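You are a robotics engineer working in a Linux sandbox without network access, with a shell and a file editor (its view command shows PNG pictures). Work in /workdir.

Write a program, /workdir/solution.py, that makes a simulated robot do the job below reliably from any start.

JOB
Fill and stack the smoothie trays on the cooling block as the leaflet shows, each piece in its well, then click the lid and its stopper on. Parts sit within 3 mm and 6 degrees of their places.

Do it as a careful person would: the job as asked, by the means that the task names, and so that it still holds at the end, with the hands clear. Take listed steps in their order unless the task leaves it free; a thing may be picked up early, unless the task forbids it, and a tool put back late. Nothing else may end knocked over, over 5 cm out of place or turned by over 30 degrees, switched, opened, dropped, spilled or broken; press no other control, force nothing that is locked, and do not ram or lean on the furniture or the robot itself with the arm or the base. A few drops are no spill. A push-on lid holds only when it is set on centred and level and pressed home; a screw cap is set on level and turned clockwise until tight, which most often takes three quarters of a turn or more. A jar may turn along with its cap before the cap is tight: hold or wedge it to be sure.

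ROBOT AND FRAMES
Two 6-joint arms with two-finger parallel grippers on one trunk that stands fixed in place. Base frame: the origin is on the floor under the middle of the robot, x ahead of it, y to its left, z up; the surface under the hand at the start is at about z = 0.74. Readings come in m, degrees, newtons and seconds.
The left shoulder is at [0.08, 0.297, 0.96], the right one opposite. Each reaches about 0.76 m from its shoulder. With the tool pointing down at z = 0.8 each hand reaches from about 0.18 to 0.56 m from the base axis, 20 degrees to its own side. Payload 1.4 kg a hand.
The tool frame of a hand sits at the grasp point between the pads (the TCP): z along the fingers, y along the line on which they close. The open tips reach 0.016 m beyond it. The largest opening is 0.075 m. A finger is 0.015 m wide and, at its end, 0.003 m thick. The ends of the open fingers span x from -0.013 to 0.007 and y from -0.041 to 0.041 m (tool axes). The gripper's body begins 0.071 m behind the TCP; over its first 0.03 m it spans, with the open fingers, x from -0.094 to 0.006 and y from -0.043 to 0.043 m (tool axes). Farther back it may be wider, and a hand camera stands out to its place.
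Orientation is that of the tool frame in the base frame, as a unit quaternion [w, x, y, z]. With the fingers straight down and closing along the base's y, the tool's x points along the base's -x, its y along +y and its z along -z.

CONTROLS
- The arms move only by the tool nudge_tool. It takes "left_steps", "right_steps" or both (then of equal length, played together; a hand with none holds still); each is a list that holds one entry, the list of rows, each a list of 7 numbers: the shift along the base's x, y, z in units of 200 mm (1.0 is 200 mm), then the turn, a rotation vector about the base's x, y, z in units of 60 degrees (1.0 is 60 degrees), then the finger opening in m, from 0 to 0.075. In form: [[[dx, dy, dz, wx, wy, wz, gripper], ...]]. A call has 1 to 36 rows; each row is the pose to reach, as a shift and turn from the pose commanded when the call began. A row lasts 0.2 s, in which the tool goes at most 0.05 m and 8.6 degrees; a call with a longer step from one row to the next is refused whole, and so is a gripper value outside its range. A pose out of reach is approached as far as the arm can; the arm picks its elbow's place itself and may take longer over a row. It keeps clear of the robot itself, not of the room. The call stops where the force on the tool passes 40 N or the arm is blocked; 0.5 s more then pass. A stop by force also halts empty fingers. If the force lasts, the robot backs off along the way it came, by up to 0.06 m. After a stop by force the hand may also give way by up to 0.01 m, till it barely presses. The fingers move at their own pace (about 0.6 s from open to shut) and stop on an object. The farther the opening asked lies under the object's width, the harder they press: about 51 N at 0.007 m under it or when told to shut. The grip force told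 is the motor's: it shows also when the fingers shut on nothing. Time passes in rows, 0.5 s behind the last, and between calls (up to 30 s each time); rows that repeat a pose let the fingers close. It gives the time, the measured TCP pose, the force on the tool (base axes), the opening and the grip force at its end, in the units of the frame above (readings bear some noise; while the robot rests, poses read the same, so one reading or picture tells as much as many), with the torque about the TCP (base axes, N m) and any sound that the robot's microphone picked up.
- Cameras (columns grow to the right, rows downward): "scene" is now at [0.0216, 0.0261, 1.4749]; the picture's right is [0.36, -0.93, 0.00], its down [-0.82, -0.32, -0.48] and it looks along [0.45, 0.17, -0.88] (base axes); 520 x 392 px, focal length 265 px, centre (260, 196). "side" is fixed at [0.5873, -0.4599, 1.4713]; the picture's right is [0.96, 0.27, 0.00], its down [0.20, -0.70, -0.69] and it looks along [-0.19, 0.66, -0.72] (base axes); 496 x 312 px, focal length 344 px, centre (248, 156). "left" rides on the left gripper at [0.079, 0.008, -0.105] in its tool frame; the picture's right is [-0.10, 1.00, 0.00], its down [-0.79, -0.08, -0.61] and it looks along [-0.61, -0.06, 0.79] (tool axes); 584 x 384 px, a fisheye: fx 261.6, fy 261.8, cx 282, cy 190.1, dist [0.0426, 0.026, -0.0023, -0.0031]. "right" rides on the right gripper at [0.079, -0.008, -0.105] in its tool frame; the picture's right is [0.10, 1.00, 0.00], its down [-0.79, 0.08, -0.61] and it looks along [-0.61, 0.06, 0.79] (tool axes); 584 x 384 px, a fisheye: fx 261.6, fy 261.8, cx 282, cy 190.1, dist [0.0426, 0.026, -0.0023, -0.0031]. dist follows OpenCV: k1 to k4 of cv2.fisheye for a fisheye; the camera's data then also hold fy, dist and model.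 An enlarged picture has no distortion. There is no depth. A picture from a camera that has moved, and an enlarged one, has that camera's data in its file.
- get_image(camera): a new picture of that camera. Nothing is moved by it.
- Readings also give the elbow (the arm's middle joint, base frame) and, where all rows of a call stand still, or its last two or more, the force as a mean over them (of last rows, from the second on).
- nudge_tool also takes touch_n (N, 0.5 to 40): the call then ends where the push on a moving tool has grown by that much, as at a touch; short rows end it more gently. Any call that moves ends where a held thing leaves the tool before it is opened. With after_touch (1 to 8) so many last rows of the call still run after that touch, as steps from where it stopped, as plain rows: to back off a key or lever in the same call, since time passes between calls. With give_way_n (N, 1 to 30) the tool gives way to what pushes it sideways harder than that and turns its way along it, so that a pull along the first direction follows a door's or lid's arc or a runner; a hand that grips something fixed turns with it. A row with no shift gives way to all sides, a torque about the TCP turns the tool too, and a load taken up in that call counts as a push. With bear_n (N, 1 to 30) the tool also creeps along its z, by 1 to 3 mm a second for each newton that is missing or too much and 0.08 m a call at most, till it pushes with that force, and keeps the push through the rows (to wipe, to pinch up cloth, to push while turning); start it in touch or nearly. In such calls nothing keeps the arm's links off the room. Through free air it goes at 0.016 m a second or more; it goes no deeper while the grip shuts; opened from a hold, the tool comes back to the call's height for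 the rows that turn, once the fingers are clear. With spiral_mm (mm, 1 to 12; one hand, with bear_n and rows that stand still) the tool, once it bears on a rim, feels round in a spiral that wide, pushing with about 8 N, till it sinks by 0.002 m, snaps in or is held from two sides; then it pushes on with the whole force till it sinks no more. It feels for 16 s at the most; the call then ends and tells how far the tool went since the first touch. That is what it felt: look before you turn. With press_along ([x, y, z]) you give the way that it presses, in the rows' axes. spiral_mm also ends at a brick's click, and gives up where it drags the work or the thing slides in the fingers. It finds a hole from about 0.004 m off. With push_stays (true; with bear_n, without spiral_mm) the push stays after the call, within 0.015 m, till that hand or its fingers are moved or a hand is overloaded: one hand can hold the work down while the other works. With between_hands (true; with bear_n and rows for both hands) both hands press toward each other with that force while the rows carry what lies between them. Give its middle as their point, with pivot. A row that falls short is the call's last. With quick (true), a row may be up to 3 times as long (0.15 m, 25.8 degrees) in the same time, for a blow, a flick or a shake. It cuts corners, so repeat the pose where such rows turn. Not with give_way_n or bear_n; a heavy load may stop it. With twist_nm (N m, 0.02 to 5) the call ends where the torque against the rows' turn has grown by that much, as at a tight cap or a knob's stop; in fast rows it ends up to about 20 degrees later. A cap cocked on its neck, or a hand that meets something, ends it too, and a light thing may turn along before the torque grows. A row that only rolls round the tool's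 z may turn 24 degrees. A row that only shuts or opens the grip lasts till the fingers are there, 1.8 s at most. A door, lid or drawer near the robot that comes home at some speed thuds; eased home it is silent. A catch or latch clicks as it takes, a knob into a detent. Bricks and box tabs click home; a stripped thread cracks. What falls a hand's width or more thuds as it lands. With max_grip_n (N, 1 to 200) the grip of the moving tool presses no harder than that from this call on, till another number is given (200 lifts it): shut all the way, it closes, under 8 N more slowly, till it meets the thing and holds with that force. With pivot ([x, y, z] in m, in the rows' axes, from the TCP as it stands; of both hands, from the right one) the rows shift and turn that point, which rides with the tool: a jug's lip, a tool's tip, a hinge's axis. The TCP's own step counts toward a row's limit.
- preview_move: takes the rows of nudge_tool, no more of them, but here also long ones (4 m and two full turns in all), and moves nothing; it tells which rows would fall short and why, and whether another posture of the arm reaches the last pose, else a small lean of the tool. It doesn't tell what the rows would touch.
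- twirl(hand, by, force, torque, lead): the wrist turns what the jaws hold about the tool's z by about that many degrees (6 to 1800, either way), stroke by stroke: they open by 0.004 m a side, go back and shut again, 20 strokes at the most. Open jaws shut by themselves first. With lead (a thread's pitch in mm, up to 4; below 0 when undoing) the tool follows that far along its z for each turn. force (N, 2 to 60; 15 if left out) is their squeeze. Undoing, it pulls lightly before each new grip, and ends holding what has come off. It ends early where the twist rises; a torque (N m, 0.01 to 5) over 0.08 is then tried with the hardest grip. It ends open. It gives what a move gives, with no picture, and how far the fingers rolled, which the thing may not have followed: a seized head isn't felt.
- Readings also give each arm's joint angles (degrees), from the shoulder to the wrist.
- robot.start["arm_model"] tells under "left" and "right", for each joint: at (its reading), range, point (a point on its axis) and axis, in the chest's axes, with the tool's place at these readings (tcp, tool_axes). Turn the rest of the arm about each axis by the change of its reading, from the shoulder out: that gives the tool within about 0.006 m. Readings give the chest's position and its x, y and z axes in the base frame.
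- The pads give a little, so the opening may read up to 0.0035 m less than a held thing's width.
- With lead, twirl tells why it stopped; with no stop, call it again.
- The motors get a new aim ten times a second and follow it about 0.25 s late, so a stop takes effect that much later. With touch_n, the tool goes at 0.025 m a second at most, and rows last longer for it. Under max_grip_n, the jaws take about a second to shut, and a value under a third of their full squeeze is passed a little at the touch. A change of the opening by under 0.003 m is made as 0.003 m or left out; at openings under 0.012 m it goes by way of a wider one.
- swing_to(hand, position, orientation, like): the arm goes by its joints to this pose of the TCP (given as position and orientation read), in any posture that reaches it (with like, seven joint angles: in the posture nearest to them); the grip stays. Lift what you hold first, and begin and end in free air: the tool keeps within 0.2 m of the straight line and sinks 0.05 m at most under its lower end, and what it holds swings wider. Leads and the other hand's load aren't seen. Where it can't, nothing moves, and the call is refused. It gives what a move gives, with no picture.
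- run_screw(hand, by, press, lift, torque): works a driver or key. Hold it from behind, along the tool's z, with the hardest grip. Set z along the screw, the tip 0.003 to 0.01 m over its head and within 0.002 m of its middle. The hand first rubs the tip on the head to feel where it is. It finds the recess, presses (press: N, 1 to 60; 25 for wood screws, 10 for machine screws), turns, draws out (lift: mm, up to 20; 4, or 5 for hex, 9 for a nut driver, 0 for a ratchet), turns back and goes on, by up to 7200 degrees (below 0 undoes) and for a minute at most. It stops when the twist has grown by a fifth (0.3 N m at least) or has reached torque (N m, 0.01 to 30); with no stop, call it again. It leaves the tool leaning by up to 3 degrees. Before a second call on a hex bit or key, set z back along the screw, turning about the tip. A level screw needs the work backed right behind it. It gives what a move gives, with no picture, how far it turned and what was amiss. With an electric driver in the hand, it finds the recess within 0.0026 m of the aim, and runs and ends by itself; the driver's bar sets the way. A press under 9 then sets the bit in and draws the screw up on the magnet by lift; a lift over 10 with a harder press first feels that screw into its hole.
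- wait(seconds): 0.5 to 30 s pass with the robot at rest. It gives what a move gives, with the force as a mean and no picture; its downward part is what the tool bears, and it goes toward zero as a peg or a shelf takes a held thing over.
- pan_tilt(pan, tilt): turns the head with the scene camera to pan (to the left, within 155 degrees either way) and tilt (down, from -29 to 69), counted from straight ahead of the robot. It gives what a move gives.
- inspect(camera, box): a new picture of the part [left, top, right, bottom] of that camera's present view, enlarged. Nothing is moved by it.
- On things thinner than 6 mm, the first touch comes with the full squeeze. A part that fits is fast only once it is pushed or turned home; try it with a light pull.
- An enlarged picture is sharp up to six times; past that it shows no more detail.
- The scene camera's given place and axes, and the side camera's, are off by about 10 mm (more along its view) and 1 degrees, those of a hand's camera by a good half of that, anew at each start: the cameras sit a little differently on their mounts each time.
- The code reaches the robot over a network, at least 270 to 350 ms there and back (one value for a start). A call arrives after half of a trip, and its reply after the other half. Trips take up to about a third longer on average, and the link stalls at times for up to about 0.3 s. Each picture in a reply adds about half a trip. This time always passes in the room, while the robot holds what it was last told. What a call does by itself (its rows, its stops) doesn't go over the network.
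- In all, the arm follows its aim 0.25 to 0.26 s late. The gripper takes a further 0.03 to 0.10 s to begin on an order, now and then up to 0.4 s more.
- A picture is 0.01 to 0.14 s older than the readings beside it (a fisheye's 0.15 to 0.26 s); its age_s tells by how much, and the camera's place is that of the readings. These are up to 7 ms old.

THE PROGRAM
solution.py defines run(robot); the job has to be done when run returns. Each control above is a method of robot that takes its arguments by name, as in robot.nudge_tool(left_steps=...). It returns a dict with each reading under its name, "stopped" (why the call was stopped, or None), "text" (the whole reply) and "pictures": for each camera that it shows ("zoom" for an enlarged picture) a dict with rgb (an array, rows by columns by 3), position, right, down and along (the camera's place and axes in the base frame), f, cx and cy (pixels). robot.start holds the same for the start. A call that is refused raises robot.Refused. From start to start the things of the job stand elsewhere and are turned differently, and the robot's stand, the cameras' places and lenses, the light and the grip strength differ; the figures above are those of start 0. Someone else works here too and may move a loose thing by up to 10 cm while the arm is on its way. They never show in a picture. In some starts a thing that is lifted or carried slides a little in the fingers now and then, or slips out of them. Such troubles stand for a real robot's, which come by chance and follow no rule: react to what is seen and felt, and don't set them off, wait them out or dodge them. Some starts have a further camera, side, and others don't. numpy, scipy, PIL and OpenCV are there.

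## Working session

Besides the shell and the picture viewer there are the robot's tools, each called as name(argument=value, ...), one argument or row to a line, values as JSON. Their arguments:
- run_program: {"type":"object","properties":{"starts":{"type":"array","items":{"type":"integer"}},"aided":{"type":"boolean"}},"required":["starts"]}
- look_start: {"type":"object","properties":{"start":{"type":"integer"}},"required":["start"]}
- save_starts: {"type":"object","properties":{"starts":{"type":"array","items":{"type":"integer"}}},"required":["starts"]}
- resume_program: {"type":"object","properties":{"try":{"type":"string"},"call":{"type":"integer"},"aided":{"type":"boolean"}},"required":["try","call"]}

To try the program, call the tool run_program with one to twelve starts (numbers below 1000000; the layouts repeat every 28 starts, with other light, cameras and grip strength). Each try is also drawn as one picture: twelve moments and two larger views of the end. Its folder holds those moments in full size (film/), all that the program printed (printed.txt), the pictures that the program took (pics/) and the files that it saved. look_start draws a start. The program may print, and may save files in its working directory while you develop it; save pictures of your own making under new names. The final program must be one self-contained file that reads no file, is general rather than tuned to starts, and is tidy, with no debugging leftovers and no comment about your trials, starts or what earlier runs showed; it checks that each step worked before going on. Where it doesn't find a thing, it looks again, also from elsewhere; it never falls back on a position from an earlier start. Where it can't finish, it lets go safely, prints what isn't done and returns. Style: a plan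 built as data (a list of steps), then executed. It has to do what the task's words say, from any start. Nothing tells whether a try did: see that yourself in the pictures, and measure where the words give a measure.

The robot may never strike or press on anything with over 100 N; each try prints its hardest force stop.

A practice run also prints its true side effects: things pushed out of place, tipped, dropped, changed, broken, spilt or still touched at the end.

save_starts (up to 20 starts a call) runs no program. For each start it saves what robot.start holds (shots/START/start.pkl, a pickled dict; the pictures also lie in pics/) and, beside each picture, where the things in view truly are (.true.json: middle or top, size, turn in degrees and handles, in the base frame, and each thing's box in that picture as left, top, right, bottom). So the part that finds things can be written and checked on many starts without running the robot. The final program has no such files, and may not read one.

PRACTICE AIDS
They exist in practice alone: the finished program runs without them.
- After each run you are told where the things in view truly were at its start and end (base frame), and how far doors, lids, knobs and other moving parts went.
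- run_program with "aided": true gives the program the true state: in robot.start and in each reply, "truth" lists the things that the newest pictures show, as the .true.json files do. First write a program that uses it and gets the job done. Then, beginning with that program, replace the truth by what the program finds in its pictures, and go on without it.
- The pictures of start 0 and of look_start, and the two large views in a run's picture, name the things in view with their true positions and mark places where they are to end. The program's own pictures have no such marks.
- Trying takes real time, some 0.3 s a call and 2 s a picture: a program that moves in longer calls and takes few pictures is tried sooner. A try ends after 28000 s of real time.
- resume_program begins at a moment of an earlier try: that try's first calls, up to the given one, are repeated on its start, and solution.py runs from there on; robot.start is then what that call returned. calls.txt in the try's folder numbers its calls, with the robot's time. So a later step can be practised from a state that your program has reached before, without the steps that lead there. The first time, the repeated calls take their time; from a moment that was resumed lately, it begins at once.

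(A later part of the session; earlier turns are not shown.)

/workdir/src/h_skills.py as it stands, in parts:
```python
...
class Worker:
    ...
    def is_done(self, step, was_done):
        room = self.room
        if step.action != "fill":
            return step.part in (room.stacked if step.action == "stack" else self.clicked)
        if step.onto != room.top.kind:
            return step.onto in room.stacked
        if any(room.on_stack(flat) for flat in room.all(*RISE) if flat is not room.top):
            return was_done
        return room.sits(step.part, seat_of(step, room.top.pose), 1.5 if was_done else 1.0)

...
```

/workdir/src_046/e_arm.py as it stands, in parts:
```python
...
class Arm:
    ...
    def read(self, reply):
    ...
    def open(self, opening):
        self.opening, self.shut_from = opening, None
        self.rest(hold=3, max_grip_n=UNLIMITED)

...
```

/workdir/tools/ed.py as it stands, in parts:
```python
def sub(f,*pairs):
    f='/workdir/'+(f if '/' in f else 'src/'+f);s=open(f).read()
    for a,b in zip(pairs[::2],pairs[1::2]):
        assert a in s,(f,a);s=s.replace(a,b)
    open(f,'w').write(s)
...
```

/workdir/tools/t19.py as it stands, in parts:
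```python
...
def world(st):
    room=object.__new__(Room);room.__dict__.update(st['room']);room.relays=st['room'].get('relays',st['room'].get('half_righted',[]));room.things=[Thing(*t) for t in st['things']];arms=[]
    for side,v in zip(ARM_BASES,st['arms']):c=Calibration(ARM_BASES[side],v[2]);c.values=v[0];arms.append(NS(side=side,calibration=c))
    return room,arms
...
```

```bash
cd /workdir; cat tools/ed.py; tools/r <<'E'
from ed import *
sub('h_skills.py','1.5 if was_done else 1.0','1.2 if was_done else 1.0')
E
python - <<'E'
import re
s=open('/workdir/tools/t19.py').read()
s=s.replace("room.__dict__.update(st['room']);room.relays","room.__dict__.update({k:v for k,v in st['room'].items() if k!='table_edge'});room.phantoms=[];room.relays")
open('/workdir/tools/t19.py','w').write(s)
E
tools/r tools/lint.py; nproc; df -h /workdir | tail -1; free -g | head -2
```

```text
def sub(f,*pairs):
    f='/workdir/'+(f if '/' in f else 'src/'+f);s=open(f).read()
    for a,b in zip(pairs[::2],pairs[1::2]):
        assert a in s,(f,a);s=s.replace(a,b)
    open(f,'w').write(s)
def put(f,name,text,after=None):
    """replace (or insert after `after`) a def/class by name; text='' deletes"""
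    import re
    f='/workdir/'+(f if '/' in f else 'src/'+f);L=open(f).read().split('\n')
    def span(name):
        I=[i for i,l in enumerate(L) if re.match(r' *(def|class) '+name+r'[(:]',l)];assert len(I)==1,(name,I);i=I[0];ind=len(L[i])-len(L[i].lstrip());j=i+1
        while j<len(L) and (not L[j].strip() or len(L[j])-len(L[j].lstrip())>ind):j+=1
        while not L[j-1].strip():j-=1
        return i,j,ind
    i,j,ind=span(after or name);new=text.strip('\n').split('\n') if text else []
    if after:L[j:j]=['']*(1 if ind else 2)+new
    else:L[i-(0 if text else 1 if ind else 2):j]=new
    open(f,'w').write('\n'.join(L))
undefined top self
unused {'SIDE'}
2
/dev/vda        252G   14G   68G  17% /
               total        used        free      shared  buff/cache   available
Mem:               3           0           3           0           0           3
```

```bash
cd /workdir; cat src/c_vision.py
```

```text
# ---------------------------------------------------------------- seeing

Fit = namedtuple("Fit", "pose support covariance")


def chroma(rgb):
    logs = np.log(rgb + 8)
    return logs[..., :2] - logs[..., 1:]


def colour_distance(tone, colour):
    start, end, width = COLOURS[colour]
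    streak = np.subtract(end, start)
    offset = tone - start
    share = np.clip(offset @ streak / (streak @ streak), 0, 1)
    return norm(offset - share[..., None] * streak, axis=-1) / width


def closeness(distance, tolerance=1.3):
    return 1 / (1 + (distance / tolerance) ** 4)


class View:
    """An enlarged (distortion-free) picture, its camera's pose and the table's colour in that camera."""

    def __init__(self, picture, pose, cast):
        self.rgb = cv2.GaussianBlur(picture["rgb"].astype(np.float32), (0, 0), 0.7)
        self.focal = picture["f"]
        self.centre = np.array([picture["cx"], picture["cy"]]) - 0.5
        self.pose = pose
        self.cast = cast
        self.hidden = np.zeros(self.rgb.shape[:2], bool)

    def project(self, points):
        local = transform(inv(self.pose), points)
        return local[..., :2] / np.maximum(local[..., 2:], 0.005) * self.focal + self.centre

    def rays(self, pixels):
        flat = (np.asarray(pixels, float) - self.centre) / self.focal
        return np.concatenate([flat, np.ones_like(flat[..., :1])], -1) @ self.pose[:3, :3].T

    def on_plane(self, pixels, z):
        rays = self.rays(pixels)
        return self.pose[:3, 3] + rays * (z - self.pose[2, 3]) / rays[..., 2:]

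    def scale(self, point):
        """Pixels per metre at a point."""
        return self.focal / max(transform(inv(self.pose), point)[2], 0.03)

    def shows(self, pixels):
        height, width = self.hidden.shape
        columns, rows = np.round(pixels).astype(int).T
        inside = (columns > 2) & (rows > 2) & (columns < width - 3) & (rows < height - 3)
        return inside & ~self.hidden[rows.clip(0, height - 1), columns.clip(0, width - 1)]

    def sample(self, pixels):
        return cv2.remap(self.rgb, pixels.astype(np.float32), None, cv2.INTER_LINEAR, borderMode=cv2.BORDER_REPLICATE)

    def likeness(self, rgb, colour):
        return closeness(colour_distance(chroma(rgb) - self.cast, colour))

    def unlikeness(self, rgb, colour):
        """The distance from a colour, counting less in deep shadow."""
        if colour == "dark":
            return np.zeros(rgb.shape[:-1])
        return colour_distance(chroma(rgb) - self.cast, colour) / np.hypot(1, 45 / (rgb.mean(-1) + 8))

    def mask(self, colour, blur=0.8):
        return (self.likeness(cv2.GaussianBlur(self.rgb, (0, 0), blur), colour) > 0.5) & ~self.hidden

    def cover(self, solids, pose=np.eye(4)):
        """The pixels that convex solids at this pose take up."""
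        covered = np.zeros(self.hidden.shape, np.uint8)
        for solid in solids:
            pixels = np.round(self.project(transform(pose, solid)).clip(-3e4, 3e4)).astype(np.int32)
            cv2.fillConvexPoly(covered, cv2.convexHull(pixels), 1)
        return covered > 0


def outline_samples(view, solids, pose, spacing):
    """Points along the joint outline of convex solids, with their outward normals in the picture."""
    hulls = []
    for solid in solids:
        corners = transform(pose, solid)
        pixels = view.project(corners)
        order = cv2.convexHull(pixels.astype(np.float32), returnPoints=False)[:, 0]
        sides = np.roll(pixels[order], -1, 0) - pixels[order]
        hulls.append((corners[order], pixels[order], unit(sides[:, ::-1] * [1, -1]), norm(sides, axis=1)))
    points, normals = [], []
    for hull in hulls:
        corners, _, outward, lengths = hull
        ends = np.cumsum(lengths)
        marks = np.arange(0, ends[-1], max(spacing * view.scale(pose[:3, 3]), 1.5))
        side = np.searchsorted(ends, marks, "right")
        share = ((ends[side] - marks) / lengths[side])[:, None]
        spots = corners[side] * share + np.roll(corners, -1, 0)[side] * (1 - share)
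        free = np.ones(len(spots), bool)
        for other in hulls:
            if other is not hull:
                free &= ((view.project(spots)[:, None] - other[1]) * other[2]).sum(-1).max(1) > 1
        points.append(spots[free])
        normals.append(outward[side][free])
    return np.vstack(points), np.vstack(normals)


def edge_samples(view, edges, pose):
    """Points along level edges that no wall hides, with their outward normals in the picture."""
    local, outward = (np.vstack(part) for part in zip(*edges))
    eye = inv(pose)[:3] @ view.pose[:, 3]
    at_rim = local + (eye - local) * (local[:, 2:] / (local[:, 2:] - eye[2]))
    seen = (local[:, 2] >= 0) | (np.abs(at_rim[:, :2]) < RIM_HALF - 2 * WALL).all(1)
    local, outward = local[seen], outward[seen]
    pixels = view.project(transform(pose, local))
    along = unit(view.project(transform(pose, local + 1e-4 * np.cross(outward, Z))) - pixels)
    return transform(pose, local), along[:, ::-1] * [1, -1]


def samples(view, shape, pose):
    if not shape.solids:
        return edge_samples(view, shape.edges, pose)
    found = [outline_samples(view, shape.solids, pose, 0.0012)]
    facing = unit(view.pose[:3, 3] - pose[:3, 3]) @ pose[:3, 2]
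    if shape.edges and abs(facing) > 0.35:
        found.append(edge_samples(view, shape.edges, pose @ turn(X, np.pi * (facing < 0))))
    return [np.vstack(part) for part in zip(*found)]


def edge_candidates(view, shape, pixels, normals, reach, flank, keep=5):
    """For each sample the likeliest offsets of the shape's edge along its normal, and their weights."""
    steps = np.linspace(-reach, reach, int(np.clip(4 * reach, 17, 101)))
    spots = pixels[:, None] + normals[:, None] * steps[:, None]
    along = normals[:, None, ::-1] * [1, -1]

    def colour_at(step):
        return sum(view.sample(spots + step * normals[:, None] + side * flank * along) for side in (-0.8, 0, 0.8)) / 3

    before, behind = colour_at(-0.8), colour_at(0.8)
    slope = norm(before - behind, axis=-1)
    rise, fall = slope - np.roll(slope, 1, 1), slope - np.roll(slope, -1, 1)
    peaks = (rise >= 0) & (fall > 0)
    peaks[:, [0, -1]] = False
    inner, outer = colour_at(-flank)[peaks], colour_at(flank)[peaks]
    inner_off, outer_off = view.unlikeness(inner, shape.colour), view.unlikeness(outer, shape.colour)
    contrast = 1 - 0.92 * closeness(outer_off)
    if shape.edges:
        contrast = np.maximum(contrast, (before - behind).sum(-1)[peaks] > 0)
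    elif shape.colour == "dark":
        beyond = np.minimum(outer, colour_at(3 * flank)[peaks])
        contrast = np.tanh(((beyond - inner).mean(-1).clip(0) / (0.25 * view.rgb[::8, ::8].mean())) ** 2)
    weights = np.zeros(slope.shape)
    weights[peaks] = (np.tanh((slope[peaks] / (0.05 * inner.mean(-1) + 2)) ** 2)
                      * closeness(inner_off, np.hypot(1.3, 0.4 * outer_off)) * contrast)
    offsets = steps + peaks * (steps[1] - steps[0]) * 0.5 * (rise - fall) / (np.abs(rise + fall) + 1e-6)
    best = np.argsort(-weights, axis=1)[:, :keep]
    return np.take_along_axis(offsets, best, 1), np.take_along_axis(weights, best, 1)


def edge_terms(view, shape, pose, reach):
    """What one view offers to a fit: how each edge sample moves with the pose, and its candidates."""
    points, normals = samples(view, shape, pose)
    pixels = view.project(points)
    shown = view.shows(pixels)
    if shown.sum() < 8:
        return None
    points, normals, pixels = points[shown], normals[shown], pixels[shown]
    scale = view.scale(pose[:3, 3])
    by_shift = np.stack([((view.project(points + 1e-5 * axis) - pixels) * normals).sum(1) for axis in (X, Y, Z)], 1) * 1e5
    jacobian = np.hstack([by_shift, np.cross(points - pose[:3, 3], by_shift)])
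    noise = max(0.5, scale * shape.roughness)
    reach = max(reach * scale, 4 * noise)
    flank = 3.5 if shape.solids else np.clip(0.0008 * scale, 1.5, 3.5)
    offsets, weights = edge_candidates(view, shape, pixels, normals, reach, flank)
    return jacobian, normals, offsets, weights, reach, noise


def best_change(terms, stiffness, gone, guesses):
    """From several guesses, climb to the change of pose that brings most samples onto a candidate edge."""
    changes = guesses
    for width in np.geomspace(0.35, 0.08, 8):
        system, pull, support = np.diag(stiffness)[None], -stiffness * gone, 0
        for jacobian, offsets, weights, reach, noise in terms:
            sigma = max(width * reach, noise)
            near = weights * np.exp(-0.5 * np.minimum(((offsets - (changes @ jacobian.T)[..., None]) / sigma) ** 2, 60))
            total = near.sum(-1) + 1e-9
            trust = total / (total + 0.3) / (2 * sigma) ** 2
            system = system + jacobian.T @ (jacobian * trust[..., None])
            pull = pull + (trust * (near * offsets).sum(-1) / total) @ jacobian
            support = support + near.max(-1).mean(-1) / len(terms)
        changes = np.linalg.solve(system, pull[..., None])[..., 0]
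    best = np.argmax(support - 0.005 * (gone + changes) ** 2 @ stiffness)
    return changes[best], float(support[best]), system[best]


def fit(views, shape, start, spread, reach, slack=0.0015):
    """Fit a shape's pose to the edges in some views.

    spread: how far the pose may lie from start (three shifts, three spins); reach: how far edges are sought;
    slack: how far the views after the first may be displaced. support is the share of edges that were found.
    """
    pose, count = start, 4 + 2 * len(views)
    spread = np.r_[spread, [slack] * (count - 6)]
    lever = np.r_[1, 1, 1, [shape.radius] * 3, [1] * (count - 6)]
    step, support, system = np.zeros(count), 0.0, None
    scatter = np.random.default_rng(0).normal(size=(24, count)) * (np.arange(24) > 0)[:, None]
    for reach in [reach * 0.4 ** k for k in range(6) if k < 2 or reach * 0.4 ** k > 0.0007] + [0]:
        terms = []
        for index, view in enumerate(views):
            centre, shift = view.centre, np.zeros((2, count))
            if index:
                shift[:, 4 + 2 * index:6 + 2 * index] = view.scale(pose[:3, 3]) * np.eye(2)
            view.centre = centre + shift @ step
            term = edge_terms(view, shape, pose, reach)
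            view.centre = centre
            if term:
                terms.append((np.pad(term[0], ((0, 0), (0, count - 6))) + term[1] @ shift, *term[2:]))
        if not terms:
            return Fit(pose, 0.0, np.diag(spread[:6] ** 2))
        guesses = scatter[:24 if reach > 0.0025 else 1] * np.minimum(spread, 0.4 * reach / lever)
        gone = np.r_[np.concatenate(difference(pose, start)), step[6:]]
        change, support, system = best_change(terms, spread ** -2, gone, guesses)
        pose, step = moved(pose, change[:3], change[3:6]), step + change
    return Fit(pose, support, inv(system)[:6, :6])


def support_of(found):
    return found.support


def freedom(shift, tilt, yaw, height=None):
    return np.array([shift, shift, shift if height is None else height, tilt * DEG, tilt * DEG, yaw * DEG])


def blobs(mask, opening=3):
    """The pixels of each patch of a mask, largest first."""
    disc = cv2.getStructuringElement(cv2.MORPH_ELLIPSE, (opening, opening))
    labels, _ = ndimage.label(cv2.morphologyEx(mask.astype(np.uint8), cv2.MORPH_OPEN, disc))
    found = [np.argwhere(labels[window] == index + 1)[:, ::-1] + [window[1].start, window[0].start]
             for index, window in enumerate(ndimage.find_objects(labels))]
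    return sorted(found, key=len, reverse=True)


def match_box(view, pixels, top_z, depth):
    """The level pose of a tray-sized box that best covers these pixels, and their overlap."""
    patch = np.zeros(view.hidden.shape, bool)
    patch[pixels[:, 1], pixels[:, 0]] = True
    patch = ndimage.binary_fill_holes(patch)

    def overlap(guess):
        covered = view.cover([box((*-RIM_HALF, -depth), (*RIM_HALF, 0))], level((*guess[:2], top_z), guess[2]))
        return (covered & patch).sum() / (covered | patch).sum()

    middle = view.on_plane(pixels.mean(0), top_z - depth / 2)
    best = max((np.r_[middle[:2], yaw] for yaw in np.arange(0, 180, 10) * DEG), key=overlap)
    for step in (0.008, 0.008, 0.004, 0.004, 0.002, 0.002):
        for axis in (X, Y, 10 * Z):
            best = max((best, best + step * axis, best - step * axis), key=overlap)
    return level((*best[:2], top_z), best[2]), overlap(best)


def from_above(view, centre, half, z, cell):
    """The picture laid onto a level square of the world (rows along y, columns along x), and its points."""
    steps = np.arange(-half, half + cell / 2, cell)
    points = np.stack([*np.meshgrid(centre[0] + steps, centre[1] + steps), np.full((len(steps),) * 2, z)], -1)
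    return view.sample(view.project(points)), points


def lid_guesses(view, centre, half, z, cell=0.0025, count=4):
    """Level poses at which a bright, colourless rectangle of the lid's size stands out."""
    rgb, points = from_above(view, centre, half, z, cell)
    pale = np.log(rgb.min(-1) + 8) + 0.2 * view.likeness(rgb, "grey")
    pale[~view.shows(view.project(points).reshape(-1, 2)).reshape(pale.shape)] = np.median(pale)
    long, short = np.round(RIM_HALF / cell).astype(int)
    found = []
    for degrees in range(0, 180, 3):
        warp = cv2.getRotationMatrix2D(((len(pale) - 1) / 2,) * 2, degrees, 1)
        turned = cv2.warpAffine(pale, warp, pale.shape, borderMode=cv2.BORDER_REPLICATE)
        score = 1
        for axis, offset, window in ((1, long, (1, 2 * short)), (0, short, (2 * long, 1))):
            drop = np.roll(turned, 1, axis) - np.roll(turned, -1, axis)
            for sign in (1, -1):
                side = cv2.blur(np.tanh(sign * drop / 0.15), window).clip(0, 1)
                score = score * (0.1 + np.roll(side, -sign * offset, axis))
        _, best, _, spot = cv2.minMaxLoc(score)
        column, row = np.round(cv2.invertAffineTransform(warp) @ [*spot, 1]).astype(int).clip(0, len(pale) - 1)
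        found.append((best, level(points[row, column], degrees * DEG)))
    return [pose for _, pose in sorted(found, key=lambda entry: -entry[0])[:count]]


def commonest_tone(tones, tone):
    """The densest spot among the tones around the given one."""
    for width in np.geomspace(0.08, 0.02, 16):
        tone = np.average(tones, 0, np.exp(-0.5 * (norm(tones - tone, axis=1) / width) ** 2) + 1e-12)
    return tone


def cast_like(view, overview):
    """The table's colour in one camera, from the places that a camera of known cast sees too."""
    height, width = view.hidden.shape
    pixels = np.mgrid[4:width:8, 4:height:8].reshape(2, -1).T
    pixels = pixels[view.shows(pixels)]
    others = overview.project(view.on_plane(pixels, BOARD_Z))
    here, there = view.sample(pixels[None])[0], overview.sample(others[None])[0]
    plain = overview.shows(others) & (overview.likeness(there, "grey") > 0.5) & (here.max(1) < 250)
    return overview.cast + commonest_tone(chroma(here[plain]) - chroma(there[plain]), np.zeros(2))


def camera_pose(picture):
    axes = np.c_[picture["right"], picture["down"], picture["along"]]
    return frame(picture["position"], rotation(rotvec(axes)))
```

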